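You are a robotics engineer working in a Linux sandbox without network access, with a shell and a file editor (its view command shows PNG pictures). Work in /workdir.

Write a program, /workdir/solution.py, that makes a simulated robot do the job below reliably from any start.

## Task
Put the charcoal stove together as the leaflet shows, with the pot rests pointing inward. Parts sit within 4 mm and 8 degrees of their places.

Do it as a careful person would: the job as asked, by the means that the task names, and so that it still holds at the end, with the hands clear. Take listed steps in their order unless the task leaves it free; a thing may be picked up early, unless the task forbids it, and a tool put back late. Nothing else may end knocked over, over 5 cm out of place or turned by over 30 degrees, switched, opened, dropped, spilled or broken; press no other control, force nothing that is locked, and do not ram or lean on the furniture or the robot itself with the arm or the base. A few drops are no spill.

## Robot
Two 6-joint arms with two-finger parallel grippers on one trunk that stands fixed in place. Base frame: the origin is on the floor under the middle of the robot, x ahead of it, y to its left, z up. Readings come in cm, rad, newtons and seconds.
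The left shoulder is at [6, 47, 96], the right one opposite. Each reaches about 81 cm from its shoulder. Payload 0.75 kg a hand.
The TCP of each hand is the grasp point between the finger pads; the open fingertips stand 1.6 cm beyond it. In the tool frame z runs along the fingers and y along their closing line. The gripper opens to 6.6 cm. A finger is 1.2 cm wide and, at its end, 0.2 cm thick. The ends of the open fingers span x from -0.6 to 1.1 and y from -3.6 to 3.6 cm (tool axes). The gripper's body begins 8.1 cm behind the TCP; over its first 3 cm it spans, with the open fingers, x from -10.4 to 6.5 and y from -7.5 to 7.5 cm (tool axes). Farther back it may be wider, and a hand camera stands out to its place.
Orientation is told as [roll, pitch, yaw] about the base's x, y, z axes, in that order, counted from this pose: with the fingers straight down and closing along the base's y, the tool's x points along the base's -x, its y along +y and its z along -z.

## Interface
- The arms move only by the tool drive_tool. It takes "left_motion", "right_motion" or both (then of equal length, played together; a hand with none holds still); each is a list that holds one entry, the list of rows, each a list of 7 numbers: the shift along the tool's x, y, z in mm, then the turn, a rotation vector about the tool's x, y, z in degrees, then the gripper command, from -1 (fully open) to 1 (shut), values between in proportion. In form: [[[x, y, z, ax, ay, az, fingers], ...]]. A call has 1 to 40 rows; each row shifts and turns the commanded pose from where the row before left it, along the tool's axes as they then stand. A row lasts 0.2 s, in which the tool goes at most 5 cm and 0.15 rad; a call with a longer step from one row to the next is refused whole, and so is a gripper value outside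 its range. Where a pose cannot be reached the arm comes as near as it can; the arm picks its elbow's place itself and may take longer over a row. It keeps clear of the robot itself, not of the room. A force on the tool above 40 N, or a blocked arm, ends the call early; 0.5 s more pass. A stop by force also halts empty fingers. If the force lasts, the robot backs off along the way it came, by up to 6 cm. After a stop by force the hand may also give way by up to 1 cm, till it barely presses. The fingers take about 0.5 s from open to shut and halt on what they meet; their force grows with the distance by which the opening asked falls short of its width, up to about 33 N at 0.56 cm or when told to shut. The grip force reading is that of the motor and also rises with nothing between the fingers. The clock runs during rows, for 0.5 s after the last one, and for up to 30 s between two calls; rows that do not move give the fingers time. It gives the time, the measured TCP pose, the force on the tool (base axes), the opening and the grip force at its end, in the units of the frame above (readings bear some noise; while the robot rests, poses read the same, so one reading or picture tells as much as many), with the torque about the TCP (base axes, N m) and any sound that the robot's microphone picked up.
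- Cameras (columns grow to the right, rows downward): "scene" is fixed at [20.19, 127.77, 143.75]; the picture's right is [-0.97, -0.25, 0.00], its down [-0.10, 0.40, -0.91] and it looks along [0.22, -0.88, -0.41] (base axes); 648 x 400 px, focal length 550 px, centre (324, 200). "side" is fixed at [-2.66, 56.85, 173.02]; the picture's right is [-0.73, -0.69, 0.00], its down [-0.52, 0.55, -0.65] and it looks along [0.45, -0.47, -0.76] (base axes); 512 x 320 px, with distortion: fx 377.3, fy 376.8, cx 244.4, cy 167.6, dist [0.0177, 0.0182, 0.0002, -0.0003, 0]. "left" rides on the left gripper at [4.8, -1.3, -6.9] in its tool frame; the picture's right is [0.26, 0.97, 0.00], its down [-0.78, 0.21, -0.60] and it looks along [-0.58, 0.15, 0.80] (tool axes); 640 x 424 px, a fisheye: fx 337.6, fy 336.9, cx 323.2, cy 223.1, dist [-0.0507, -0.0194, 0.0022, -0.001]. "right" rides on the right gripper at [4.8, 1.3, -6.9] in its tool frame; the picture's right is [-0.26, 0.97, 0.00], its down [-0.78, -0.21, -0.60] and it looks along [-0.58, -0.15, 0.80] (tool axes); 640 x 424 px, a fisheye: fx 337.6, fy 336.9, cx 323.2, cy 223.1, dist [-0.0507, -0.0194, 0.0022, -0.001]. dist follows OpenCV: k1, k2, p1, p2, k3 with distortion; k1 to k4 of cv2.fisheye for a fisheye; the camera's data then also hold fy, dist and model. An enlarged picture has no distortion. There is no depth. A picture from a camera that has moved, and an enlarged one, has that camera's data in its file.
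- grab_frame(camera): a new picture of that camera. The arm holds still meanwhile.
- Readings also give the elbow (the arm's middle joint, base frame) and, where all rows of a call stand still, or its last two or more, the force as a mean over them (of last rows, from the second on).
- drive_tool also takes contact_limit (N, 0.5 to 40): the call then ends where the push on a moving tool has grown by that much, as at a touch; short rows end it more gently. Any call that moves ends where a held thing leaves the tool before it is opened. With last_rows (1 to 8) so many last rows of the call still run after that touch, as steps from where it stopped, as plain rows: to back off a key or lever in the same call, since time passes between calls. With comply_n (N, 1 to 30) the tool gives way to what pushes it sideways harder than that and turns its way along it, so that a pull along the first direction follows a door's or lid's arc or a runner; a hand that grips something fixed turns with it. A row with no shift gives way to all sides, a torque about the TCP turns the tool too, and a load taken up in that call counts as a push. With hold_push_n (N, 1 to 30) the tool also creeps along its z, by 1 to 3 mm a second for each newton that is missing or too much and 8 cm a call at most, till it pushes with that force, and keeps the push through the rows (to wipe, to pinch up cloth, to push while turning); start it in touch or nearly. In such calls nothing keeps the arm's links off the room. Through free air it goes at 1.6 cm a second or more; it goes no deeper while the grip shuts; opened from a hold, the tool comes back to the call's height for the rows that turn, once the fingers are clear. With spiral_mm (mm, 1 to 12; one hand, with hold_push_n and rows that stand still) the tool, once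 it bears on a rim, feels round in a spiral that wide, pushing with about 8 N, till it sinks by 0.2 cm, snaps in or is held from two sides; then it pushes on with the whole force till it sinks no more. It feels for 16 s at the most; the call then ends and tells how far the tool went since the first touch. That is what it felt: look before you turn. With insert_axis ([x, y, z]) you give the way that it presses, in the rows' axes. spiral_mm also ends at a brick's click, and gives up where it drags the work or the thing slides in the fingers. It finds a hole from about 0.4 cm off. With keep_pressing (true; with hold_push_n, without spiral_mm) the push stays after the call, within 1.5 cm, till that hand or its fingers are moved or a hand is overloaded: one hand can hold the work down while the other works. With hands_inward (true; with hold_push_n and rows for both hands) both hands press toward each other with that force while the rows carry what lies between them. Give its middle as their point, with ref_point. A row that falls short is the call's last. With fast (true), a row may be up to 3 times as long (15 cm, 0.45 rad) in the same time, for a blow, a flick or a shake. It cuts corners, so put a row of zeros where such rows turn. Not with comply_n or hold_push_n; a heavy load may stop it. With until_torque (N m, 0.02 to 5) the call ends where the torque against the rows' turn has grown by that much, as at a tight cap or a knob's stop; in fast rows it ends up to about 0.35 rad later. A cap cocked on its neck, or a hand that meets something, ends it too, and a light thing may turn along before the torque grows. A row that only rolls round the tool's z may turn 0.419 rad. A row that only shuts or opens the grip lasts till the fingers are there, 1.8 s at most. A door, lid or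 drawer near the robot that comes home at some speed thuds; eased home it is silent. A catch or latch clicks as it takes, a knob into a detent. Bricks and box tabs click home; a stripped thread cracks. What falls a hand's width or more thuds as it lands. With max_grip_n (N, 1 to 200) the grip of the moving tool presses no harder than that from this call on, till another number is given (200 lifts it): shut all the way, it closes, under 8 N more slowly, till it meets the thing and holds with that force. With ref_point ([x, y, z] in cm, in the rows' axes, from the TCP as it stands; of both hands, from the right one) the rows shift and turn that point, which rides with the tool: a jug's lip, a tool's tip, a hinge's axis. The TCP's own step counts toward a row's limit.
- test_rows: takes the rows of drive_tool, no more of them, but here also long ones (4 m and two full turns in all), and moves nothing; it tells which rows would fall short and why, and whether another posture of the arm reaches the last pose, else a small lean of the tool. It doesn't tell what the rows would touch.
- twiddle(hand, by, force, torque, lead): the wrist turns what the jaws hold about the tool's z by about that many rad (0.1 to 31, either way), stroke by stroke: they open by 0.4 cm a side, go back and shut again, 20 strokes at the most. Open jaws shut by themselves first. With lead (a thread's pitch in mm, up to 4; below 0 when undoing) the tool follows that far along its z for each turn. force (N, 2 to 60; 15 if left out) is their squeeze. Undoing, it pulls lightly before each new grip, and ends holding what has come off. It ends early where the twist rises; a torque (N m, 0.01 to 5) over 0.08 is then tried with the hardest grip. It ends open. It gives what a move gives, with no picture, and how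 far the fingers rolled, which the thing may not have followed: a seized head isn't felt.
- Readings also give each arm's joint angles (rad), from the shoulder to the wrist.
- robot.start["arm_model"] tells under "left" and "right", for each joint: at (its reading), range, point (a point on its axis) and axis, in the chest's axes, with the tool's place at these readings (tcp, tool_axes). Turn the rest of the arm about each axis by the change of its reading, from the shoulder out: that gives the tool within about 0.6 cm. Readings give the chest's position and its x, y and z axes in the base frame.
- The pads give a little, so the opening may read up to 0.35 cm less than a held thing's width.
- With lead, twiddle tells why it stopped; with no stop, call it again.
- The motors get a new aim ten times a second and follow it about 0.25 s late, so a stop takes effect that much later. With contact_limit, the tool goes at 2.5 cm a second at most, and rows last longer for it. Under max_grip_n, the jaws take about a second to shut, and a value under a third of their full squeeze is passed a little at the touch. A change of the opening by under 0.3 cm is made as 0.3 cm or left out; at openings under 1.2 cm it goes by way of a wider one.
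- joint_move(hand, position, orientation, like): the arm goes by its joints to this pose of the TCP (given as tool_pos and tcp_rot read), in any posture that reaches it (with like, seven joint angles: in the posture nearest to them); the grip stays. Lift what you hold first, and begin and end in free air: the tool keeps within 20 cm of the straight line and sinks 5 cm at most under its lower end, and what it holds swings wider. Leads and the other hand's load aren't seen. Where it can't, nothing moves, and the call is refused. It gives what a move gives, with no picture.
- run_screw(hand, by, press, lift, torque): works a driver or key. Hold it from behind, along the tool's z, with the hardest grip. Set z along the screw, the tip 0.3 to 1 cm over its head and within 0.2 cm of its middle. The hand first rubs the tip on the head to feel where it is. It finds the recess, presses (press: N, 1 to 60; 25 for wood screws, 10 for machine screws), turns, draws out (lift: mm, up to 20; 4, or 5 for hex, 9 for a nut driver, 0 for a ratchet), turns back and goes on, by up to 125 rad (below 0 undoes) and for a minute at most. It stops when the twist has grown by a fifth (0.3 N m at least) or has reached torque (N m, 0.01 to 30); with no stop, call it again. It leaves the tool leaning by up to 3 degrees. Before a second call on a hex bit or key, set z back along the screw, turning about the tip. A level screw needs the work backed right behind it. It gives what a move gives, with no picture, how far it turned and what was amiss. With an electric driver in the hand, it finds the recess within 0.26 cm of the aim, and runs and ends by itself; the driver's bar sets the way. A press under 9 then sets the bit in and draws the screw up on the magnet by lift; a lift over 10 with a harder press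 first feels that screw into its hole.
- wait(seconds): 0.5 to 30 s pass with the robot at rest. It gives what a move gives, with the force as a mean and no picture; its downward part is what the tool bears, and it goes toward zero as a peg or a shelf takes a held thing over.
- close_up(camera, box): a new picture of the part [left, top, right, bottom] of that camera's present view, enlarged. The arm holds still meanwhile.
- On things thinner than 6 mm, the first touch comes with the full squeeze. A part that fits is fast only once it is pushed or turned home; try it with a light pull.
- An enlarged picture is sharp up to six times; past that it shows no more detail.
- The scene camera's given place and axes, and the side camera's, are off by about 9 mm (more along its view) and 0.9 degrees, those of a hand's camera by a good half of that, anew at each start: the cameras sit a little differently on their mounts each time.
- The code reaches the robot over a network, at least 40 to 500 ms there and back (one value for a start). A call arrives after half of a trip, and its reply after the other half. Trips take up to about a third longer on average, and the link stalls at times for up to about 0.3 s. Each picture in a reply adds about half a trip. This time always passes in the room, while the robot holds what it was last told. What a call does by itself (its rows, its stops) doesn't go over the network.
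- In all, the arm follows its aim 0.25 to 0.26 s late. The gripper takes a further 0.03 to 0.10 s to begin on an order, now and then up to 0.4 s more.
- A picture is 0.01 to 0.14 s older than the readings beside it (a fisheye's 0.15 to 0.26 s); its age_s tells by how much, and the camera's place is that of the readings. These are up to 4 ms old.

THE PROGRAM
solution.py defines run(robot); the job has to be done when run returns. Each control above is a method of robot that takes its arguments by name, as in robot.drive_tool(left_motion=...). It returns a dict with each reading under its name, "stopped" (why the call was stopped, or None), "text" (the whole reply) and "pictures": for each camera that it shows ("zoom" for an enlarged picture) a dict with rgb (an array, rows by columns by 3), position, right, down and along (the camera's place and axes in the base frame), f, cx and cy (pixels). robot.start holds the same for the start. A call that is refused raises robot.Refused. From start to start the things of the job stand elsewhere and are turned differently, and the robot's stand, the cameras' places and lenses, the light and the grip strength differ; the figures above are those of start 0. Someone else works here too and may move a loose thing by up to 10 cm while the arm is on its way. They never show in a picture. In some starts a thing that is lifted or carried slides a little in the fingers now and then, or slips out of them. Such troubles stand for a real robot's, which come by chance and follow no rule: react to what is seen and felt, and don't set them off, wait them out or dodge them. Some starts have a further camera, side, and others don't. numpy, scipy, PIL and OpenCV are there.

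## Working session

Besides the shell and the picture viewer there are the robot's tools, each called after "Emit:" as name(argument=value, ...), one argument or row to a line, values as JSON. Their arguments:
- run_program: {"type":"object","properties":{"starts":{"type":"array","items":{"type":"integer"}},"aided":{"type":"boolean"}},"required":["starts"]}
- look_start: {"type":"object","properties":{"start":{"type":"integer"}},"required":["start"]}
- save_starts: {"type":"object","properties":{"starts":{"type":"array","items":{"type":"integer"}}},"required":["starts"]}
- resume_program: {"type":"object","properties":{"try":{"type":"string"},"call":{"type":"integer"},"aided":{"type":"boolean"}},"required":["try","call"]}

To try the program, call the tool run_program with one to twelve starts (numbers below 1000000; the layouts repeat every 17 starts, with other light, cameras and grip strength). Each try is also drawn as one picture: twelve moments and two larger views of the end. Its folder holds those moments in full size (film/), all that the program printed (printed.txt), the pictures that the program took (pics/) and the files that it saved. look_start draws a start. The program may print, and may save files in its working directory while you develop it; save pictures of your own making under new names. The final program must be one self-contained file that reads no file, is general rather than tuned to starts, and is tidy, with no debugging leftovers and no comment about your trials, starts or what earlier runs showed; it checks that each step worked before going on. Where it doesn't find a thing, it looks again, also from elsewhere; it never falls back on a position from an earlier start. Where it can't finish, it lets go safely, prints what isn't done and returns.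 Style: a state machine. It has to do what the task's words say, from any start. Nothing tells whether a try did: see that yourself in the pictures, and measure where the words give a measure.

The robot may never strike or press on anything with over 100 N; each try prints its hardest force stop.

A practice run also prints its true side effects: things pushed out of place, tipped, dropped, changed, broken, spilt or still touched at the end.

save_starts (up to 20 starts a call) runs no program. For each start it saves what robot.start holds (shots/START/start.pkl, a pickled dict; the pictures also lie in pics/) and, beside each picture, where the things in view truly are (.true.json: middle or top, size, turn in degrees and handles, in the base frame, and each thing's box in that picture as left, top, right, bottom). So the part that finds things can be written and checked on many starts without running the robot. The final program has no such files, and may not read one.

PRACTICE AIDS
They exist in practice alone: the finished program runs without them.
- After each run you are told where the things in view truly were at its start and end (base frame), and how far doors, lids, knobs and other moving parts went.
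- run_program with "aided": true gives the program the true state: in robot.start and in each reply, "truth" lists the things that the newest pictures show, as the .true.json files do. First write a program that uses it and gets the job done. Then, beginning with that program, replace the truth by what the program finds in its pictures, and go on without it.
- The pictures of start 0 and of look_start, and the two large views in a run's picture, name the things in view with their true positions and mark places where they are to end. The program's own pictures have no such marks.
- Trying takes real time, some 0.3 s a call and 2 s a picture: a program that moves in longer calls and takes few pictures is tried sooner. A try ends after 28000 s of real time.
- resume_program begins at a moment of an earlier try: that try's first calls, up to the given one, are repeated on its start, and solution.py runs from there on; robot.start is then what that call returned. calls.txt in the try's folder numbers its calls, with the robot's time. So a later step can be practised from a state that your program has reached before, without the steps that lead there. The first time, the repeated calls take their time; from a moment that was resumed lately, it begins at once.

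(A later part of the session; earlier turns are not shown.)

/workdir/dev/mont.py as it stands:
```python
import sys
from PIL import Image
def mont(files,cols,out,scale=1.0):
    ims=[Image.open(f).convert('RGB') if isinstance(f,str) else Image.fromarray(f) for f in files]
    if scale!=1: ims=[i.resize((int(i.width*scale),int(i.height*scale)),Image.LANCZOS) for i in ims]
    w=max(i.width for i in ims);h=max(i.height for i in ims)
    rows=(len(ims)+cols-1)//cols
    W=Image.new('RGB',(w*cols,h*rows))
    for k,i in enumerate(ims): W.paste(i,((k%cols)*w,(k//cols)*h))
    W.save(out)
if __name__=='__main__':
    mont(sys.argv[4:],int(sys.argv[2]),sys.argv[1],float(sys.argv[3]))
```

```bash
cd /workdir && cat src/60_world.py
```

```text
# ---------------------------------------------------------------- where things are

PINCH = shift(0.35, 0, 1)  # where the pads press, in the tool's frame


class Belief:
    """One Kalman filter over the errors of all frames."""

    def __init__(self):
        self.frames, self.covariance = [], np.zeros((0, 0))

    def add(self, frame, spread):
        self.frames.append(frame)
        self.covariance = np.pad(self.covariance, (0, 6))
        self.covariance[-6:, -6:] = spread
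        return slice(len(self.covariance) - 6, len(self.covariance))

    def correct(self, frame, viewpoint, seen, noise):
        """Takes in that one frame was seen to have this pose in another."""
        made = np.zeros(len(self.covariance))
        for _ in range(3):
            expected, slope = frame.seen_from(viewpoint)
            shared = self.covariance @ slope.T
            gain = shared @ inv(slope @ shared + noise)
            changes = gain @ (to_step(inv(expected) @ seen) + slope @ made) - made
            made += changes
            for one, change in zip(self.frames, changes.reshape(-1, 6)):
                one.nudge(change)
        self.covariance -= gain @ shared.T
        self.covariance = (self.covariance + self.covariance.T) / 2


class Frame:
    """An uncertain pose within a parent frame."""

    def __init__(self, belief, parent, local, spread):
        self.belief, self.parent, self.local = belief, parent, local
        self.slots = belief.add(self, spread)

    @property
    def pose(self):
        return self.parent.pose @ self.local if self.parent else self.local

    def slope(self):
        """How the filter's errors move this frame, in its own axes."""
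        slope = np.zeros((6, len(self.belief.covariance)))
        slope[:, self.slots] = np.eye(6)
        return slope + adjoint(inv(self.local)) @ self.parent.slope() if self.parent else slope

    def nudge(self, step):
        self.local = self.local @ to_pose(step)

    def seen_from(self, frame):
        T = inv(frame.pose) @ self.pose
        return T, self.slope() - adjoint(inv(T)) @ frame.slope()

    def loosen(self, spread):
        self.belief.covariance[self.slots, self.slots] += spread

    def fade(self, kept, spread):
        self.belief.covariance[self.slots] *= kept
        self.belief.covariance[:, self.slots] *= kept
        self.loosen((1 - kept ** 2) * spread)

    def put(self, parent, local, spread):
        self.parent, self.local = parent, local
        self.fade(0, spread)

    def hand_to(self, parent):
        local, slope = self.seen_from(parent)
        change = np.eye(len(self.belief.covariance))
        change[self.slots] = slope
        self.belief.covariance = change @ self.belief.covariance @ change.T
        self.parent, self.local = parent, local


class Wrist(Frame):
    """The tool as the joints' readings give it, each with an offset that is learnt."""

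    def __init__(self, belief, arm):
        super().__init__(belief, None, None, np.diag([0.02, 0.02, 0.02, 0.05, 0.05, 0.06]) ** 2)
        self.arm, self.offsets = arm, np.zeros(6)

    @property
    def pose(self):
        return self.arm.tool(self.arm.q + self.offsets)

    def slope(self):
        return adjoint(pose(self.pose[:3, :3].T)) @ self.arm.jacobian(self.arm.q + self.offsets) @ super().slope()

    def nudge(self, step):
        self.offsets = self.offsets + step


class Hand(Frame):
    """The tool where it truly is, with its camera."""
    SLACK = doubt(0.12, 0.3)

    def __init__(self, belief, arm):
        super().__init__(belief, Wrist(belief, arm), np.eye(4), self.SLACK)
        self.arm, self.name = arm, arm.name
        self.camera = Frame(belief, self, np.eye(4), doubt(0.45, 0.5))
        self.wood, self.calibrated = None, False

    def catch_up(self):
        kept = np.exp(-0.01 - self.arm.travel / 0.8)
        self.local, self.arm.travel = to_pose(kept * to_step(self.local)), 0.0
        self.fade(kept, self.SLACK)

    def joints(self, T):
        return self.arm.joints(T @ inv(self.local)) - self.parent.offsets

    def tool(self, q):
        return self.arm.tool(q + self.parent.offsets) @ self.local


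class Thing(Frame):
    """It is lost until it has been found; seat tells which of its kind's seats it has been seen in."""

    def __init__(self, kind, parent):
        super().__init__(parent.belief, parent, shift(50), np.zeros((6, 6)))
        self.kind, self.seat, self.fittings, self.setbacks = kind, None, 0, 0
        self.lost, self.doubtful, self.strayed = True, False, False

    @property
    def middle(self):
        return apply(self.pose, self.kind.middle)

    def leeway(self):
        """How it may have slid, in the fingers or where it lies."""
        if isinstance(self.parent, Hand):
            return carried(inv(self.local) @ PINCH, doubt(0.35, 0.08, 0.35, 2.5, 10, 2.5))
        if self.parent.parent:
            return upright_doubt(self.kind, self.pose, 0.3, 4)
        return upright_doubt(self.kind, self.pose, 0.8, 0.8, 0.02, 0.2, 0.2, 6)


def upright_doubt(kind, T, *sizes):
    """A covariance about a thing's middle, in the room's axes, told in the thing's own frame."""
    return carried(pose(T[:3, :3].T, kind.middle), doubt(*sizes))


ALLOWED, NEAR = 0.4, 1.0  # how far off its seat a part counts as fitted, and as taking that seat up
SURE = 0.58  # the merit from which a find counts
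DECK_EDGE = (17.8, 83.5)  # x and z of the front edge of the deck that the arms stand on


class World:
    """Keeps track of the hands and the things by looking."""
    MATCH_NOISE = doubt(0.015, 0.3)
    SEARCHED = np.mgrid[19:82:1.5, -66:75:1.5, 0:1].reshape(3, -1).T

    def __init__(self, robot, arms):
        self.robot, self.belief = robot, Belief()
        self.hands = [Hand(self.belief, arm) for arm in arms]
        self.bench = Frame(self.belief, None, shift(z=75), doubt(0, 0, 1.5, 0, 0, 0))
        self.things = [Thing(kind, self.bench) for kind in LAID_OUT]
        self.fence, self.off_bench, self.on_bench = np.array([[1.0, 0, -62]]), None, None

    def all(self, kind):
        return [thing for thing in self.things if thing.kind is kind]

    @property
    def body(self):
        return self.things[0]

    def known(self, *but):
        return [thing for thing in self.things
                if not thing.lost and thing not in but and not (thing.parent is self.body and self.body.lost)]

    def other(self, hand):
        return self.hands[hand is self.hands[0]]

    def loose(self, kind):
        return [thing for thing in self.all(kind) if thing.seat is None]

    def free_seats(self, kind):
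        return sorted(set(range(len(kind.seats))) - {thing.seat for thing in self.all(kind)})

    def doubt_fitted(self, kinds):
        """Asks for a new look at the parts of these kinds in the body, and gives them."""
        parts = [thing for thing in self.known() if thing.parent is self.body and thing.kind in kinds]
        for part in parts:
            part.loosen(part.kind.play / 4)
            part.doubtful = True
        return parts

    def niches(self, thing):
        """The poses in the body and in a stand that a thing may have slid into."""
        kind = thing.kind
        poses = [self.body.pose @ seat @ T for seat in kind.seats for T in (shift(), kind.way[-1])]
        poses += [stand.pose @ T for rack in RACKS if rack.part is kind for stand in self.all(rack.stand)
                  for T in rack.places]
        return [T for T in poses if all(norm(apply(T, kind.middle) - other.middle) > 1 for other in self.known(thing))]

    def locked(self, thing):
        """Whether a part in the body is kept there by a later one."""
        return any(other.seat is not None for other in self.all(LOCKED_BY.get(thing.kind)))

    def held(self, hand):
        return next((thing for thing in self.known() if thing.parent is hand), None)

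    def chart(self, views):
        """Notes where the bench is bare, and draws a fence round that, the robot and the things."""
        spots, votes, benches = apply(self.bench.pose, self.SEARCHED), 0, []
        for hand, q, view in views:
            back = inv(hand.tool(q) @ hand.camera.local)
            benches.append((view, back @ self.bench.pose))
            shown = view.shows(apply(back, spots), apply(back @ hand.camera.pose, self.screens(hand)))
            votes += shown * np.where(view.read(view.colours, view.project(apply(back, spots))) == WOOD, 1, -1)
        things = np.concatenate([apply(thing.pose, thing.kind.points) for thing in self.known()])[:, :2]
        off = (votes <= 0) & (KDTree(things).query(spots[:, :2])[0] > 2.5)
        for outward, ends in ((-X, (-50 * Y, 50 * Y)), (Y, (32 * X, 75 * X)), (-Y, (32 * X, 75 * X))):
            least = max(thing.middle @ outward for thing in self.known()) + 3
            off |= self.SEARCHED @ outward > bench_edge(benches, np.linspace(*ends, 100), outward, least)
        self.off_bench = self.SEARCHED[off]
        handy = self.SEARCHED[(abs(self.SEARCHED - (46, 3, 0)) < (16, 58, 1)).all(1)]
        self.on_bench = handy[KDTree(self.off_bench).query(handy)[0] > 6]
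        shoulders = [hand.arm.shoulder[:2] for hand in self.hands]
        self.fence = ConvexHull(np.r_[things, self.on_bench[:, :2], shoulders]).equations

    def headroom(self, points):
        """How clear points are of the bench, the robot's trunk and whatever may stand beyond the fence."""
        beyond = (points[..., :2] @ self.fence[:, :2].T + self.fence[:, 2]).max(-1)
        floor = self.bench.local[2, 3] + np.clip(1.5 * (beyond - 3), 0, 26)
        posts = [np.maximum(norm(offset[..., :2], axis=-1), offset[..., 2]) - 8
                 for offset in (points - hand.arm.shoulder for hand in self.hands)]
        return np.min([points[..., 2] - floor, (points[..., ::2] - DECK_EDGE).max(-1), *posts], axis=0)

    def picture(self, hand):
        return self.robot.grab_frame(camera=hand.name)["pictures"][hand.name]

    def calibrate(self, hand):
        """Finds how the camera sits by the open fingers, and the colour of the bench below."""
        view = View(self.picture(hand))
        guess = inv(view.pose) @ hand.arm.read_pose
        match = best_match(view, fingers_shape(FULLY_OPEN), guess, carried(inv(guess), doubt(0.5, 0.5)),
                           np.zeros((0, 3, 3)), 6)
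        hand.camera.put(hand, inv(match.pose), carried(match.pose, doubt(0.02, 0.4)))
        view.cover(apply(match.pose, fingers_shape(FULLY_OPEN).triangles), 4)
        ahead = self.SEARCHED[(abs(self.SEARCHED - (48, 0, 0)) < (14, 55, 1)).all(1)]
        hand.wood = view.commonest_chroma(apply(inv(view.pose) @ self.bench.pose, ahead))
        hand.calibrated = match.score > 0.7

    def view(self, hand):
        hand.catch_up()
        view = View(self.picture(hand), hand.wood)
        view.cover(apply(inv(hand.camera.local), fingers_shape(round(hand.arm.opening, 1)).triangles), 4)
        return view

    def screens(self, hand, *but):
        back = inv(hand.camera.pose)
        return np.concatenate([np.zeros((0, 3, 3))] + [apply(back @ thing.pose, thing.kind.shape.triangles)
                                                       for thing in self.known(*but)])

    def look(self, hand, things):
        """Takes a picture; tells of each thing whether it was seen where it should be, or None if out of sight."""
        view = self.view(hand)
        return [self.measure(hand, view, thing) for thing in things]

    def measure(self, hand, view, thing):
        guess, slope = thing.seen_from(hand.camera)
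        screens = self.screens(hand, thing)
        trace = Trace(view, thing.kind.shape, guess, screens, 300)
        if trace.length < 120:
            return None
        spread = slope @ self.belief.covariance @ slope.T + carried(shift(*trace.points.mean(0)), self.MATCH_NOISE)
        match = best_match(view, thing.kind.shape, guess, spread, screens)
        if match.worth < 0.65 or match.surprise > 15:
            moved = best_match(view, thing.kind.shape, guess, spread + thing.leeway(), screens, 5)
            if moved.worth_beside(match) > max(match.worth + (0.13 if thing.parent is hand else 0.07), 0.5):
                thing.loosen(thing.leeway())
                match = moved
        if match.worth < 0.45 or (match.worth < 0.62 and thing.parent is not hand
                                  and colour_share(view, thing.kind, match.pose, screens, 0) < 0.5):
            return False if trace.length > max(300, 35 * thing.kind.radius) else None
        self.take_in(hand, thing, match)
        return True

    def find_swung(self, hand, view, thing):
        """Looks for a held thing that has swung far round in the fingers."""
        swings = PINCH @ turn("y", np.arange(-135, 136, 15)) @ inv(PINCH)
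        match = max((best_match(view, thing.kind.shape, guess, thing.leeway(), self.screens(hand, thing), 2)
                     for guess in inv(hand.camera.local) @ swings @ thing.local),
                    key=lambda match: match.worth * (match.length > 300))
        found = match.worth > 0.65 and match.length > 300
        if found:
            thing.put(hand, hand.camera.local @ match.pose, thing.leeway())
            self.take_in(hand, thing, match)
        return found

    def take_in(self, hand, thing, match):
        about_middle = functools.partial(carried, shift(*match.middle))
        spread = inv(match.information + inv(about_middle(doubt(3, 20))))
        self.belief.correct(thing, hand.camera, match.pose @ to_pose(spread @ match.gradient),
                            2 * spread + about_middle(self.MATCH_NOISE))

    def unexplained(self, hand, view, kind, screens, alike):
        """The pixels of a thing's colour that the known things alike don't account for, and those that tell nothing.

        Patches much too wide for the thing count as the room behind the bench.
        """
        eye = inv(self.bench.pose) @ hand.camera.pose
        falls = -view.rays(np.indices(view.size).T) @ eye[2, :3]
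        girth = np.median(kind.high - kind.low) * view.focal[0] * np.maximum(falls, 0.05) / eye[2, 3]
        known = view.shadow(screens, 1)
        patches = ndimage.label(ndimage.binary_opening((view.colours == WOOD) | known, iterations=2) & ~view.covered)[0]
        bare = (np.bincount(patches.ravel())[patches] > 1500) & (patches > 0)
        blind = view.covered | view.shadow(alike, 1) | (clearance(clearance(bare) > girth) < girth)
        return (view.colours == kind.colour) & ~blind, blind

    def guesses(self, hand, view, kind, screens, spots):
        """Poses on the bench at which the thing would lie on its colour, with little of that colour around it."""
        mask, blind = self.unexplained(hand, view, kind, screens, screens)
        near = clearance(mask)
        inside, around = np.where(blind, 0.45, np.exp(-near / 6)), np.where(blind, 0.3, mask)
        bench = inv(hand.camera.pose) @ self.bench.pose
        middles = apply(bench, spots + kind.middle * Z)
        pixels, size = view.project(middles), view.focal[0] * kind.radius / norm(middles, axis=1)
        spots = spots[(view.read(near, pixels) < 0.4 * size) & ~view.read(view.covered, pixels)]
        origins, found = apply(bench, spots)[:, None], []
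        for lie in turn("z", np.arange(0, 360 // len(kind.twins), 15)) @ kind.lies[0]:
            T = pose(bench[:3, :3]) @ lie
            points, normals = origins + apply(T, kind.skin[::3]), kind.skin_normals[::3] @ T[:3, :3].T
            centres = points.mean(1, keepdims=True)
            outward = np.cross(unit(centres), np.cross(points - centres + normals, unit(centres)))
            weights = dot(outward, outward)
            fit = (view.read(inside, view.project(points)).mean(1) - 0.8 / weights.sum(1)
                   * dot(weights, view.read(around, view.project(points + 2 * unit(outward)))))
            for _ in range(min(3, len(fit))):
                best = spots[fit.argmax()]
                found.append((fit.max(), shift(*best) @ lie))
                fit[norm(spots - best, axis=1) < kind.radius] = -1
        found.sort(key=lambda guess: -guess[0])
        return [T for fit, T in found[:14] if fit > max(0.35, found[0][0] - 0.25)]

    def find(self, hand, view, thing, spots):
        """Looks for an upright thing at spots on the bench; gives the merit, the match and its pose there."""
        bench, slope = self.bench.seen_from(hand.camera)
        kind, screens, eye = thing.kind, self.screens(hand, thing), inv(bench)[:3, 3]

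        def tried(local):
            guess = bench @ local
            spread = (upright_doubt(kind, local, 10, 10, 0.05, 0.3, 0.3, 8)
                      + carried(inv(local), slope @ self.belief.covariance @ slope.T))
            sideways = view.flow(guess, kind.middle[None])[1][0] * norm(apply(guess, kind.middle)) / view.focal[0]
            spread = inv(inv(spread) + sideways.T @ sideways / 1.3 ** 2)
            for start in likely_poses(view, kind.shape, guess, spread, screens, 1):
                match = Match(view, kind.shape, start, guess, 2 * spread, screens)
                if match.length > 150:
                    shown = view.shows(apply(match.pose, kind.skin), screens).mean()
                    yield (merit(view, kind, match, screens) * min(1, 0.4 + shown), match,
                           laid_flat(kind, inv(bench) @ match.pose, local, eye))

        found = [one for local in self.guesses(hand, view, kind, screens, spots) for one in tried(local)]
        if found:
            best = max(found, key=first)[2]
            found += [one for other in kind.lookalikes for one in tried(best @ other)]
        return max(found, key=first, default=(0.0, None, None))

    def settle(self, hand, thing, match, local):
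        """Takes in that a thing was found on the bench."""
        thing.put(self.bench, local, upright_doubt(thing.kind, local, 20, 20, 0.03, 0.2, 0.2, 45))
        thing.lost = False
        self.take_in(hand, thing, match)

    def regain(self, thing, T):
        """Takes in that a lost part was found at a pose."""
        points = apply(inv(self.body.pose) @ T, thing.kind.points)
        parent = self.body if norm(points.mean(0)[:2]) < 14 and points[:, 2].min() > 1.7 else self.bench
        thing.put(parent, inv(parent.pose) @ T, upright_doubt(thing.kind, T, 0.3, 0.3, 0.2, 2, 2, 3))
        thing.lost, thing.strayed = False, True

    def unpack(self, rack):
        """From here on a stand and the parts in it are things of their own."""
        kind, rack.kind = rack.kind, rack.kind.stand
        for place in kind.places:
            part = Thing(kind.part, rack)
            part.put(rack, place, upright_doubt(kind.part, place, 0.15, 3))
            part.lost = False
            self.things.append(part)


def bench_edge(views, line, outward, least):
    """How far outward of a line the bench ends: at the first long straight edge that the views agree on."""
    distances, total, seen = least + np.arange(0, 45, 0.5), 0, 0
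    lines = line + np.linspace(-3, 3, 9)[:, None, None] * np.linspace(-outward, outward, len(line))
    for view, bench in views:
        pixels = view.project(apply(bench, lines + distances[:, None, None, None] * outward))
        tone, shown = np.log(view.read(view.tone, pixels)), ~view.read(view.covered, pixels)
        contrast, shown = norm(tone[2:] - tone[:-2], axis=-1), shown[2:] & shown[:-2]
        strength = shown * contrast ** 2 / (contrast ** 2 + 0.12 ** 2)
        total += ndimage.maximum_filter1d(strength.sum(2).max(1), 3)
        seen += shown.sum(2).max(1)
    score = total / (seen + 50)
    return distances[1 + np.argmax(score > 0.82 * score.max())]


def colour_share(view, kind, T, screens, reach):
    """How much of a thing at a pose before the camera lies within some pixels of its colour."""
    points = apply(T, kind.skin)
    seen = view.shows(points, np.r_[apply(T, kind.shape.triangles), screens])
    right = (view.read(view.colour_gaps[kind.colour], view.project(points[seen])) <= reach).sum()
    return min(1.0, (right + 2) / (0.8 * seen.sum() + 2))


def merit(view, kind, match, screens):
    """A match's score, lessened where the thing would lie on the wrong colour."""
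    return match.score * colour_share(view, kind, match.pose, screens, 2.5) - 0.003 * match.surprise


def laid_flat(kind, T, like, eye):
    """The pose nearest to T, as seen from the eye, in which the thing lies on the bench as it does in another."""
    level = turn("z", yaw_of(T @ inv(like))) @ like
    here, seen = apply(level, kind.middle), apply(T, kind.middle)
    return shift(*(eye + (seen - eye) * (here[2] - eye[2]) / (seen[2] - eye[2]) - here)) @ level


def nearest_seat(thing):
    """The seat that a thing in the body is nearest to, and the thing's pose in it."""
    kind = thing.kind
    return min(((seat, T @ twin) for seat, T in enumerate(kind.seats) for twin in kind.twins),
               key=lambda seat: norm(apply(seat[1] - thing.local, kind.points)))


def sits_at(thing, T, within=None):
    """Whether a thing is within some cm of a pose, or else within its kind's margin; a cm counts as 20 degrees."""
    offset = max(norm(apply(thing.local - T, thing.kind.middle)), angle_between(T, thing.local) / 20)
    return offset < (within or thing.kind.margin)


def seat_of(thing, within=None):
    """The seat that a thing sits well in, if any."""
    if thing.lost or getattr(thing.parent, "kind", None) is not BODY:
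        return None
    seat, T = nearest_seat(thing)
    return seat if sits_at(thing, T, within) else None


def in_bay(lining):
    return seat_of(lining, NEAR) is not None and tilt_of(lining.local) < 3


def in_mouth(pan):
    """Whether the pan, given in the body's frame, lies far enough in the mouth to be slid on."""
    return (abs((pan.local - PAN.seats[0])[:3, 3]) < (7, 1, 1)).all() and angle_between(pan.local, PAN.seats[0]) < 12
```

```bash
cd /workdir && cat src/20_shapes.py && cat dev/ends.py && cat dev/s.sh && tail -12 dev/ends.txt && ls runs/035_start42
```

```text
# ---------------------------------------------------------------- the stove's parts (cm)

def body_shape():
    """The origin is on the bench under the axis; the mouth faces -x."""
    shell = lathe([(10.21, 1.8), (10.21, 2.2), (10.17, 2.2), (8.05, 8.69), (10.06, 14.28), (10.32, 14.5),
                   (10.32, 14.61), (10.25, 14.72), (10.1, 14.79), (10.0, 14.45), (7.79, 8.61), (5.97, 8.61),
                   (6.07, 8.05), (5.02, 8.05), (5.02, 1.8)]).smoothed(lambda x, y, z: z > 14)
    pieces = [shell.without_edges(lambda x, y, z: (z < 7) & ((np.hypot(x, y) < 6) | (x < 0) & (abs(y) < 5))),
              box((-12.27, -8), 4.42, (5.88, 6.17), 0.04), box((-13.1, -8), 5.18, (1.8, 2.2), 0.04),
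              box(6, 6, (1.8, 2.1)).without_edges()]
    cheek = [box((-12.27, -8), (4.15, 4.42), (2.2, 5.88)).without_edges(),
             box((-13.1, -12.8), (4.2, 5.18), (2.2, 6.17), 0.06),
             box((-12.8, -12.27), (4.92, 5.18), (2.2, 6.17), 0.06),
             box((-12.27, -12.01), (4.2, 5.18), (2.2, 6.17), 0.06)]
    leg = np.array([(2.93, 9.23, 12.35), (2.93, 12.53, 11.48), (2.52, 13.21, 11.35), (1.94, 13.58, 11.28)])
    side = union(*cheek, bent_rod(np.r_[leg, leg[::-1] * (-1, 1, 1)], 0.29))
    socket = loft([[(11.26 + x * half, y * half, z) for x, y in ((-1, -1), (1, -1), (1, 1), (-1, 1))]
                   for half, z in ((0.83, 11.33), (0.83, 14.68), (0.74, 14.68), (0.54, 14.29))])
    rib = loft([[(6.86, y, 8.61), (8.67, y, 13.69), (9.88, y, 14.62), (7.74, y, 8.61)] for y in (-0.19, 0.19)])
    third = union(socket, rib, spindle([(0.7, 0), (0.7, 1.8)], 12).at(shift(8.07)))
    return union(*pieces, side, side.mirrored(), *(third.at(turn("z", a)) for a in (0, 120, 240)))


def pan_shapes():
    """The tray and its knob, which faces -x."""
    def outline(inset, z):
        half = [(-6.18 + inset, 3.85 - inset), (5.86 - 0.4 * inset, 3.85 - inset), (6.8 - inset, 3.27 - 0.4 * inset)]
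        return [(x, -y, z) for x, y in half] + [(x, y, z) for x, y in half[::-1]]
    floor = loft([outline(0, 0), outline(0, 0.25)]).without_edges(lambda x, y, z: z > 0)
    walls = loft([outline(0, 0.25), outline(0, 2.38), outline(0.27, 2.38), outline(0.27, 0.29)])
    knob = spindle([(0.8, -10.4), (1.1, -10.1), (1.1, -8.2), (0.89, -8.0), (0.4, -8.0), (0.4, -6.18)])
    return union(floor, walls), knob.at(shift(z=1.27) @ turn("y", 90))


def shutter_shapes():
    """The plate, across x, and its knob."""
    outline = [(0.6, 2.2), (0.6, 0.3), (0.9, 0), (4.39, 0), (4.7, 0.47), (4.7, 2.2)]
    leg = loft([[(x, y, z) for y, z in outline] for x in (-0.15, 0.15)]).without_edges(lambda x, y, z: z > 2)
    plate = box(0.15, 4.7, (2.2, 5.61), 0.03).without_edges(lambda x, y, z: z < 3)
    notch = box(0.15, 0.6, (2.15, 5), 0.03).without_edges(lambda x, y, z: z > 3)
    return union(plate, notch, leg, leg.mirrored()), box(0.69, 1.08, (5.64, 7.4), 0.17)


def grate_shape():
    """The bars and the lug run along y."""
    bars = [box((x - 0.37, x + 0.37), np.sqrt(5.3 ** 2 - x * x), (0, 0.65), 0.06)
            .without_edges(lambda x, y, z: abs(y) > 1) for x in 1.72 * np.arange(-2, 3)]
    ring = lathe([(5.0, 0), (5.8, 0), (5.8, 0.65), (5.0, 0.65)], steps=32)
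    return union(ring, box(0.49, 1.6, (0.65, 2.46), 0.11), *bars)


def lining_shape():
    """The origin is on the cone's axis; the lining lies about +x."""
    return lathe([(5.68, 0), (7.58, 0), (10.25, 7.39), (10.05, 7.6), (8.63, 7.59)], 113.5, 16)


def rest_shape():
    """The origin is the peg's tip; the arm points along -x."""
    return union(box(0.49, 0.49, (0, 5.04), 0.09).without_edges(lambda x, y, z: z > 5),
                 box((-5.6, 0.49), 0.6, (5.04, 6.4), 0.1).without_edges(lambda x, y, z: (x > 0) & (z < 5.1)))


def shutter_stand_shape():
    return union(box(2.2, 6, (0, 1.15), 0.05), box((0.22, 1.19), 4, (1.15, 2.95), 0.05),
                 box((-1.19, -0.22), 4, (1.15, 2.95), 0.05))


def rest_stand_shape():
    return union(box(2.4, 10, (0, 1.15), 0.05), box(1.4, 8, (1.15, 4.05), 0.05))


@functools.cache
def fingers_shape(opening):
    """Both fingers in the tool's frame."""
    blade = loft([[(x0, y0, z), (x1, y0, z), (x1, y1, z), (x0, y1, z)] for x0, x1, y0, y1, z in FINGER_SECTIONS])
    finger = blade.without_edges(lambda x, y, z: z < -3.5).at(shift(y=opening / 2))
    return union(finger, finger.mirrored())


FINGER_SECTIONS = [(-0.14, 0.85, 0, 0.13, 1.6), (-1.09, 1.38, 0.26, 1.35, -1.1), (-2.04, 1.91, 0.51, 2.52, -3.8),
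                   (-2.4, 2.75, 0.5, 2.52, -4.8), (-2.5, 2.88, 0.5, 2.52, -5.3), (-2.5, 2.7, 0.5, 2.52, -5.9),
                   (-2.5, 2.0, 0.5, 2.52, -8.1)]


@functools.cache
def hand_balls(opening):
    """Balls that fill out the hand: the middle of each in the tool's frame, and its radius."""
    sections, balls = np.array(FINGER_SECTIONS[::-1]), []
    for z in (1.5, 0.9, 0.1, -0.9, -2.1, -3.6, -5.2, -7):
        x0, x1, y0, y1 = (np.interp(z, sections[:, 4], sections[:, k]) for k in range(4))
        r = (y1 - y0) / 2
        balls += [(x, side * (opening / 2 + y0 + r), z, 1.2 * r) for x in (x0 + r, x1 - r) for side in (1, -1)]
    rail = [(x, y, -9.7, 2.1) for x in (-1.4, 1.4) for y in (-6, -3, 0, 3, 6)]
    cameras = [(x, y, z, r) for x, z, r in ((4.9, -8.4, 2.0), (-5, -12, 2.6), (-8.2, -12.2, 2.8)) for y in (-1.3, 1.3)]
    return np.array(balls + rail + cameras + [(0, 0, -14, 4), (0, 0, -20, 4.5)])
"""seat errors (mm, deg) from the true end places: start, then x y yaw of pan, shutter, grate, 3 linings, 3 rests"""
import numpy as np,sys
u=lambda a:np.array([np.cos(np.radians(a)),np.sin(np.radians(a))])
w=lambda a,p:(a+p/2)%p-p/2
for l in open('/workdir/dev/ends.txt'):
    s,*v=l.split()
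    if int(s)<int(sys.argv[1]): continue
    v=np.array(v,float).reshape(9,3);c=v[6:,:2].mean(0);r=v[:,:2]-c;ang=np.degrees(np.arctan2(r[:,1],r[:,0]))
    a=ang[6]+w(np.r_[ang[6:],v[6:,2]]-ang[6],120).mean();out=[]
    for k,R in enumerate([7.4,12.53,0,6.57,6.57,6.57,8.65,8.65,8.65]):
        b=ang[k]-w(ang[k]-a-60*(k<6),120)
        out.append('%.1f/%.0f'%(10*np.linalg.norm(r[k]-R*u(b)),abs(w(v[k,2]-a,30))))
    print(s,'pan',out[0],'shut',out[1],'grate',out[2],'lin',*out[3:6],'rests',*out[6:])
#!/bin/bash
# s.sh run [from to] : outline, or all lines in a call range
f=/workdir/runs/$1/log.txt
if [ -z "$2" ]; then grep -a "HUNT\|CHECK\|REVIEW\|STATE shove\|STATE pick\|STATE move\|STATE slide\|TROUBLE\|CRASH\|END\|sound" $f | sed -E 's/\([0-9]+ real [0-9]+ cpu\) //; s/STATE //; s/ +/ /g; s/, approached as.*//; s/; the commanded.*//' | cut -c1-130
else awk -v a=$2 -v b=$3 '$1>=a && $1<=b' $f | grep -a -v "${4:-zzzz}" | sed -E 's/\([0-9]+ real [0-9]+ cpu\)//; s/ +/ /g; s/\[ /[/g; s/-0\.00?\b/0/g; s/\b0\.00?\b/0/g; s/\b0\././g' | cut -c1-150; fi
48 30.9 1.2 -135 27.2 4.7 45 35.9 -4.2 -135 42.3 -2.6 16 31.5 0.4 135 34.2 -10.4 -106 27.7 -6.4 -165 38.2 4.2 75 42.0 -10.2 -45
49 37.4 -9.5 -72 32.7 -11.2 -72 44.5 -7.4 -73 38.3 -9.5 -160 45.9 -1.0 79 49.4 -11.7 -42 42.7 -15.8 -102 38.2 -1.6 138 52.8 -4.8 18
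50 33.2 -11.2 -64 28.6 -13.3 -64 39.7 -7.8 116 34.0 -10.7 -156 45.2 -11.5 -36 40.1 -1.4 86 32.6 -3.1 146 47.5 -4.0 26 39.3 -16.4 -94
51 32.2 -8.0 -55 28.2 -10.9 127 38.1 -3.6 -54 37.5 2.9 97 32.9 -7.5 -145 44.1 -6.3 -24 39.1 -12.1 -83 30.3 -0.2 157 45.1 1.5 37
52 29.4 -8.2 -55 25.4 -11.1 125 35.6 -4.2 -55 35.1 2.3 94 30.3 -8.0 -143 41.6 -6.9 -24 36.4 -12.7 -85 27.7 -0.6 155 42.6 0.8 35
53 34.2 -2.8 -135 30.4 0.7 -134 39.3 -8.0 46 37.5 -14.6 -106 34.7 -3.5 134 45.0 -6.6 10 45.4 -14.2 -45 31.0 -10.4 -165 41.4 0.2 75
54 29.2 -0.9 -127 25.0 2.0 -127 35.1 -5.5 53 34.2 -12.0 -98 29.8 -1.7 144 41.0 -3.1 23 41.9 -10.6 -37 27.1 -8.9 -157 36.0 3.0 83
55 30.4 1.0 -136 27.0 4.6 45 35.6 -4.2 45 34.0 -10.4 -106 30.9 0.4 136 42.1 -2.5 16 27.4 -6.3 -165 41.7 -10.3 -45 38.0 4.1 75
56 30.0 0.5 -126 25.8 3.3 -126 35.9 -3.9 -126 30.7 -0.2 142 35.3 -10.3 -97 41.8 -1.5 25 28.1 -7.5 -156 36.8 4.6 84 42.9 -9.0 -36
57 29.6 -8.1 -55 25.3 -10.8 125 35.5 -3.6 -54 30.3 -7.3 -145 41.4 -6.4 -25 34.9 2.9 97 36.3 -12.2 -85 27.7 -0.1 155 42.5 1.3 35
58 29.3 -7.6 -55 25.1 -10.6 -55 35.6 -3.4 -55 30.1 -7.2 -145 35.0 2.9 95 41.3 -6.2 -25 36.1 -12.1 -85 27.7 0.1 155 42.5 1.4 35
59 30.5 -2.9 -136 27.0 0.8 44 35.7 -8.2 44 42.0 -6.5 13 34.0 -14.3 -106 31.3 -3.3 133 41.7 -14.3 -46 27.4 -10.2 -166 38.1 0.1 74
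calls.txt
film.png
log.txt
moves.pkl
printed.txt
solution.py
state_0.pkl
state_106.pkl
state_109.pkl
state_132.pkl
state_135.pkl
state_146.pkl
state_192.pkl
state_195.pkl
state_225.pkl
state_235.pkl
state_259.pkl
state_262.pkl
state_277.pkl
state_295.pkl
state_303.pkl
state_33.pkl
state_342.pkl
state_350.pkl
state_369.pkl
state_387.pkl
state_390.pkl
state_412.pkl
state_415.pkl
state_425.pkl
state_445.pkl
state_45.pkl
state_450.pkl
state_464.pkl
state_466.pkl
state_471.pkl
state_492.pkl
state_498.pkl
state_501.pkl
state_51.pkl
state_516.pkl
state_518.pkl
state_520.pkl
state_529.pkl
state_539.pkl
state_54.pkl
state_546.pkl
state_549.pkl
state_561.pkl
state_591.pkl
state_598.pkl
state_630.pkl
state_64.pkl
state_645.pkl
state_679.pkl
state_690.pkl
state_71.pkl
state_719.pkl
state_721.pkl
state_74.pkl
state_740.pkl
state_761.pkl
state_772.pkl
state_781.pkl
state_783.pkl
state_788.pkl
state_84.pkl
```

```bash
cd /workdir && for r in runs/03[14]_start*; do echo -n "${r#runs/} "; grep -a "REVIEW lining" $r/log.txt | tail -3 | sed -E 's/.*lining (None|[0-9]) //' | tr '\n' ' '; echo; done; echo; grep -a -h "CHECK lining" runs/03[14]_start*/log.txt | grep -a None | cut -c1-80; cat dev/p_brim.py; dev/py ends.py 44
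```

```text
031_start44 
031_start45 
031_start46 
031_start47 
031_start48 
031_start49 
034_start50 
034_start51 
034_start52 
034_start53 
034_start54 
034_start55 
034_start56 
034_start57 
034_start58 
034_start59 

"""the centring grasps that would be chosen"""
from lib import *
import re
for run in sorted(sum((glob.glob('/workdir/runs/%s*/log.txt'%a) for a in sys.argv[1:]),[])):
    L=open(run).read();run=run.split('/')[-2];n=re.findall(r'(\d+) \d+s STATE pick .* pot rest \w+ to body',L)
    if not n: continue
    _,J=load_state(run,n[0]);W=J.world;out=[]
    for part in sorted(W.all(LINING),key=lambda p:p.seat):
        way=np.array([part.local,nearest_seat(part)[1]])
        c=BRIM.weakness-6+[J.planner.effort(h,W.body.pose@way[None],BRIM.grasps,BRIM.widths,placed(W.known(part)))[0] for h in W.hands]
        h,g=divmod(c.argmin(),c.shape[1]);p=(BRIM.grasps[g]@shift(.35,0,1.15))[:3,3]
        out.append('%s off %3.0f tilt %2.0f cost %4.1f'%('rl'[h],np.degrees(np.arctan2(p[1],p[0])),180-tilt_of(BRIM.grasps[g]),c.min()))
    print(run,*out,sep=' | ')
45 pan 0.4/1 shut 2.1/0 grate 2.1/0 lin 2.1/0 1.8/0 1.9/1 rests 0.3/0 0.5/0 0.5/0
46 pan 0.6/0 shut 1.2/0 grate 0.7/0 lin 0.9/1 0.8/0 0.5/1 rests 0.7/0 0.9/0 0.8/0
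47 pan 2.4/0 shut 1.0/0 grate 1.2/1 lin 1.2/0 0.7/1 2.3/1 rests 0.8/0 0.8/0 0.7/0
48 pan 2.0/0 shut 1.0/0 grate 0.9/0 lin 1.7/1 2.1/0 1.1/1 rests 0.9/0 0.2/0 1.0/0
49 pan 2.0/0 shut 0.7/0 grate 0.7/1 lin 0.9/2 0.6/1 1.2/0 rests 0.6/0 0.4/0 0.4/0
50 pan 0.9/0 shut 0.9/0 grate 1.1/0 lin 1.0/2 0.7/2 1.7/0 rests 0.7/0 0.5/0 0.9/0
51 pan 0.4/2 shut 2.0/0 grate 0.7/1 lin 1.0/0 0.3/2 1.4/1 rests 1.2/0 0.8/0 0.7/0
52 pan 2.7/0 shut 3.0/0 grate 0.5/0 lin 1.5/1 1.1/2 0.7/1 rests 0.9/0 0.6/0 0.4/0
53 pan 2.2/0 shut 0.3/1 grate 1.4/1 lin 1.5/1 1.0/1 6.4/5 rests 0.3/0 0.8/0 0.8/0
54 pan 2.1/0 shut 0.3/0 grate 1.0/0 lin 0.3/1 1.5/1 1.9/0 rests 0.9/0 0.5/0 0.9/0
55 pan 1.3/1 shut 1.8/0 grate 1.1/0 lin 1.1/1 2.1/1 0.5/1 rests 0.9/0 0.9/0 0.8/0
56 pan 1.4/0 shut 0.8/0 grate 0.7/0 lin 1.2/2 2.1/1 2.5/1 rests 0.6/0 0.4/0 0.6/0
57 pan 2.2/0 shut 1.0/0 grate 0.7/1 lin 2.3/0 0.7/0 0.2/2 rests 0.8/0 0.8/0 0.7/0
58 pan 1.8/0 shut 1.1/0 grate 2.1/0 lin 1.1/0 1.7/0 1.5/0 rests 0.9/0 1.1/0 0.3/0
59 pan 1.3/0 shut 0.9/0 grate 0.7/0 lin 1.2/1 1.7/0 1.7/1 rests 0.7/0 0.6/0 0.8/0grep: runs/031_start44/log.txt: No such file or directory
grep: runs/031_start45/log.txt: No such file or directory
grep: runs/031_start46/log.txt: No such file or directory
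grep: runs/031_start47/log.txt: No such file or directory
grep: runs/031_start48/log.txt: No such file or directory
grep: runs/031_start49/log.txt: No such file or directory
grep: runs/034_start50/log.txt: No such file or directory
grep: runs/034_start51/log.txt: No such file or directory
grep: runs/034_start52/log.txt: No such file or directory
grep: runs/034_start53/log.txt: No such file or directory
grep: runs/034_start54/log.txt: No such file or directory
grep: runs/034_start55/log.txt: No such file or directory
grep: runs/034_start56/log.txt: No such file or directory
grep: runs/034_start57/log.txt: No such file or directory
grep: runs/034_start58/log.txt: No such file or directory
grep: runs/034_start59/log.txt: No such file or directory
grep: runs/03[14]_start*/log.txt: No such file or directory
```

```bash
cd /workdir && ls runs/034_start53 runs/031_start45; ls runs/*/log.txt; head -5 runs/034_start53/printed.txt; cat dev/lib.py | head -60
```

```text
runs/031_start45:
calls.txt
film.png
printed.txt
solution.py

runs/034_start53:
calls.txt
film.png
printed.txt
solution.py
runs/011_start1/log.txt
runs/012_start1/log.txt
runs/012_start4/log.txt
runs/013_start1/log.txt
runs/013_start13/log.txt
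runs/013_start4/log.txt
runs/013_start9/log.txt
runs/014_start1/log.txt
runs/014_start3/log.txt
runs/014_start4/log.txt
runs/014_start9/log.txt
runs/015_start1/log.txt
runs/016_start1/log.txt
runs/017_start4/log.txt
runs/018_start4/log.txt
runs/018_start9/log.txt
runs/019_start0/log.txt
runs/019_start1/log.txt
runs/019_start3/log.txt
runs/019_start9/log.txt
runs/020_start3/log.txt
runs/021_start3/log.txt
runs/022_start11/log.txt
runs/022_start15/log.txt
runs/022_start17/log.txt
runs/022_start18/log.txt
runs/022_start3/log.txt
runs/022_start8/log.txt
runs/023_start19/log.txt
runs/023_start20/log.txt
runs/023_start21/log.txt
runs/023_start23/log.txt
runs/023_start24/log.txt
runs/023_start27/log.txt
runs/024_start23/log.txt
runs/024_start24/log.txt
runs/024_start27/log.txt
runs/025_start15/log.txt
runs/025_start19/log.txt
runs/025_start20/log.txt
runs/025_start21/log.txt
runs/025_start23/log.txt
runs/025_start27/log.txt
runs/026_start15/log.txt
runs/026_start19/log.txt
runs/026_start25/log.txt
runs/026_start26/log.txt
runs/026_start28/log.txt
runs/026_start29/log.txt
runs/026_start30/log.txt
runs/026_start31/log.txt
runs/026_start32/log.txt
runs/026_start33/log.txt
runs/027_start12/log.txt
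runs/027_start3/log.txt
runs/029_start38/log.txt
runs/029_start41/log.txt
runs/030_start34/log.txt
runs/030_start35/log.txt
runs/030_start38/log.txt
runs/030_start42/log.txt
runs/032_start44/log.txt
runs/032_start47/log.txt
runs/033_start44/log.txt
runs/033_start46/log.txt
runs/033_start49/log.txt
runs/035_start19/log.txt
runs/035_start33/log.txt
runs/035_start42/log.txt
runs/035_start53/log.txt
Trouble: stopped in row 3 (left hand): the held thing left the tool; the commanded pose is now the measured one
Trouble: stopped in row 3 (left hand): the held thing left the tool; the commanded pose is now the measured one
Trouble: stopped in row 3 (left hand): the held thing left the tool; the commanded pose is now the measured one
Not fitted: lining
"""loads src/*.py for offline use"""
import sys,pickle,glob,json,time,os
for _f in sorted(glob.glob('/workdir/src/*.py')): exec(compile(open(_f).read(),_f,'exec'))
sys.path.insert(0,'/workdir/dev')
from mont import mont
np.set_printoptions(precision=2,suppress=True,linewidth=200)
NONE=np.zeros((0,3,3))
def bright(v,sc=1): return cv2.resize((255*(v.rgb/255)**.65).astype(np.uint8),None,fx=sc,fy=sc,interpolation=cv2.INTER_CUBIC)
def draw(im,v,sh,T,screens=NONE,col=(0,255,0)):
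    sc=im.shape[0]/v.rgb.shape[0]
    for u,w in np.rint((Trace(v,sh,T,screens,3000).pixels+.5)*sc-.5).astype(int):
        if 0<=w<im.shape[0] and 0<=u<im.shape[1]: im[w,u]=col
    return im
def truth(s):
    out={}
    for f in glob.glob(f'/workdir/shots/{s}/pics/*.true.json'):
        for t in json.load(open(f))['things']: out[tuple(t['centre'])]=t
    return list(out.values())
def unpack(p):
    return {**p,'rgb':cv2.imdecode(p['rgb'],1)} if p['rgb'].ndim<3 else p
def records(run):
    out={}
    with open(f'/workdir/runs/{run}/views.pkl','rb') as f:
        for _ in range(100000):
            try: r=pickle.load(f)
            except Exception: break
            out.setdefault(r[0],{})[r[1]]=r[2:]
    return out
def kind_of(name,rack=False): return [k for k in [*LAID_OUT,*LEAFLET,SHUTTER_STAND,REST_STAND] if k.name==name and isinstance(k,Rack)==rack][0]
def view_of(rec):
    v=View(unpack(rec['pic'][0]),rec['pic'][1]);h,op,cam=rec['before'][:3]
    v.cover(apply(inv(cam),fingers_shape(round(op,1)).triangles),4);return v
def load_state(run,n):
    class U(pickle.Unpickler):
        def persistent_load(s,i): return eval(i)
    name,d=U(open(f'/workdir/runs/{run}/state_{n}.pkl','rb')).load();J=Job.__new__(Job);J.__dict__.update(d);return name,J
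def moves(run):
    out=[]
    with open(f'/workdir/runs/{run}/moves.pkl','rb') as f:
        for _ in range(100000):
            try: out.append(pickle.load(f))
            except Exception: break
    return out
_st0=pickle.load(open('/workdir/shots/0/start.pkl','rb'));ARMS={n:Arm(n,_st0) for n in('right','left')}
```

```bash
cd /workdir && cat > dev/r_off.py <<'E'
"""radial and tangential true errors of the linings"""
import numpy as np
u=lambda a:np.array([np.cos(np.radians(a)),np.sin(np.radians(a))])
w=lambda a,p:(a+p/2)%p-p/2
import sys
R=[]
for l in open('/workdir/dev/ends.txt'):
    s,*v=l.split()
    v=np.array(v,float).reshape(9,3);c=v[6:,:2].mean(0);r=v[:,:2]-c;ang=np.degrees(np.arctan2(r[:,1],r[:,0]))
    a=ang[6]+w(np.r_[ang[6:],v[6:,2]]-ang[6],120).mean()
    for k in (3,4,5):
        b=ang[k]-w(ang[k]-a-60,120);R.append((r[k]@u(b)-6.57,r[k]@u(b+90),w(v[k,2]-a,30)))
R=np.array(R);print(len(R));print(np.sort(R[:,0]).round(2));print(np.sort(abs(R[:,1])).round(2))
E
dev/py r_off.py; grep -a -h "CHECK lining" runs/02[5-9]_*/log.txt runs/03[0-3]*/log.txt | sed -E 's/.*\[([^ ]+) ([^ ]+) ([^ ]+)\|.*/\1 \2/' | awk '$1*$1+$2*$2>0.04 && $1*$1+$2*$2<1' | tr '\n' ';'; grep -a -h "CHECK lining" runs/02[5-9]_*/log.txt runs/03[0-3]*/log.txt | wc -l
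```

```text
45
[-0.64 -0.23 -0.23 -0.21 -0.21 -0.21 -0.18 -0.16 -0.15 -0.13 -0.13 -0.13
 -0.12 -0.12 -0.11 -0.11 -0.1  -0.1  -0.1  -0.09 -0.09 -0.09 -0.08 -0.08
 -0.08 -0.07 -0.07 -0.06 -0.06 -0.06 -0.06 -0.05 -0.04 -0.04 -0.03 -0.02
 -0.02 -0.02 -0.01  0.02  0.04  0.04  0.05  0.05  0.13]
[0.   0.   0.   0.01 0.01 0.01 0.02 0.02 0.02 0.02 0.03 0.03 0.03 0.03
 0.03 0.04 0.04 0.04 0.04 0.05 0.05 0.05 0.05 0.06 0.06 0.07 0.07 0.07
 0.08 0.09 0.09 0.09 0.09 0.1  0.11 0.12 0.13 0.13 0.14 0.15 0.16 0.16
 0.16 0.17 0.2 ]
0.25 0.04;-0.02 -0.22;0.13 -0.30;0.10 -0.31;0.18 -0.10;0.18 0.29;0.11 -0.22;-0.02 -0.23;0.09 -0.21;0.17 -0.13;0.17 0.17;0.03 -0.25;0.21 0.29;0.23 0.23;0.24 -0.18;0.12 0.27;0.15 0.22;0.13 -0.23;-0.00 -0.20;0.03 -0.21;-0.16 0.13;0.09 -0.21;-0.16 0.13;-0.15 0.14;0.00 -0.20;-0.08 0.21;-0.18 0.09;-0.19 0.07;-0.20 0.11;122
```

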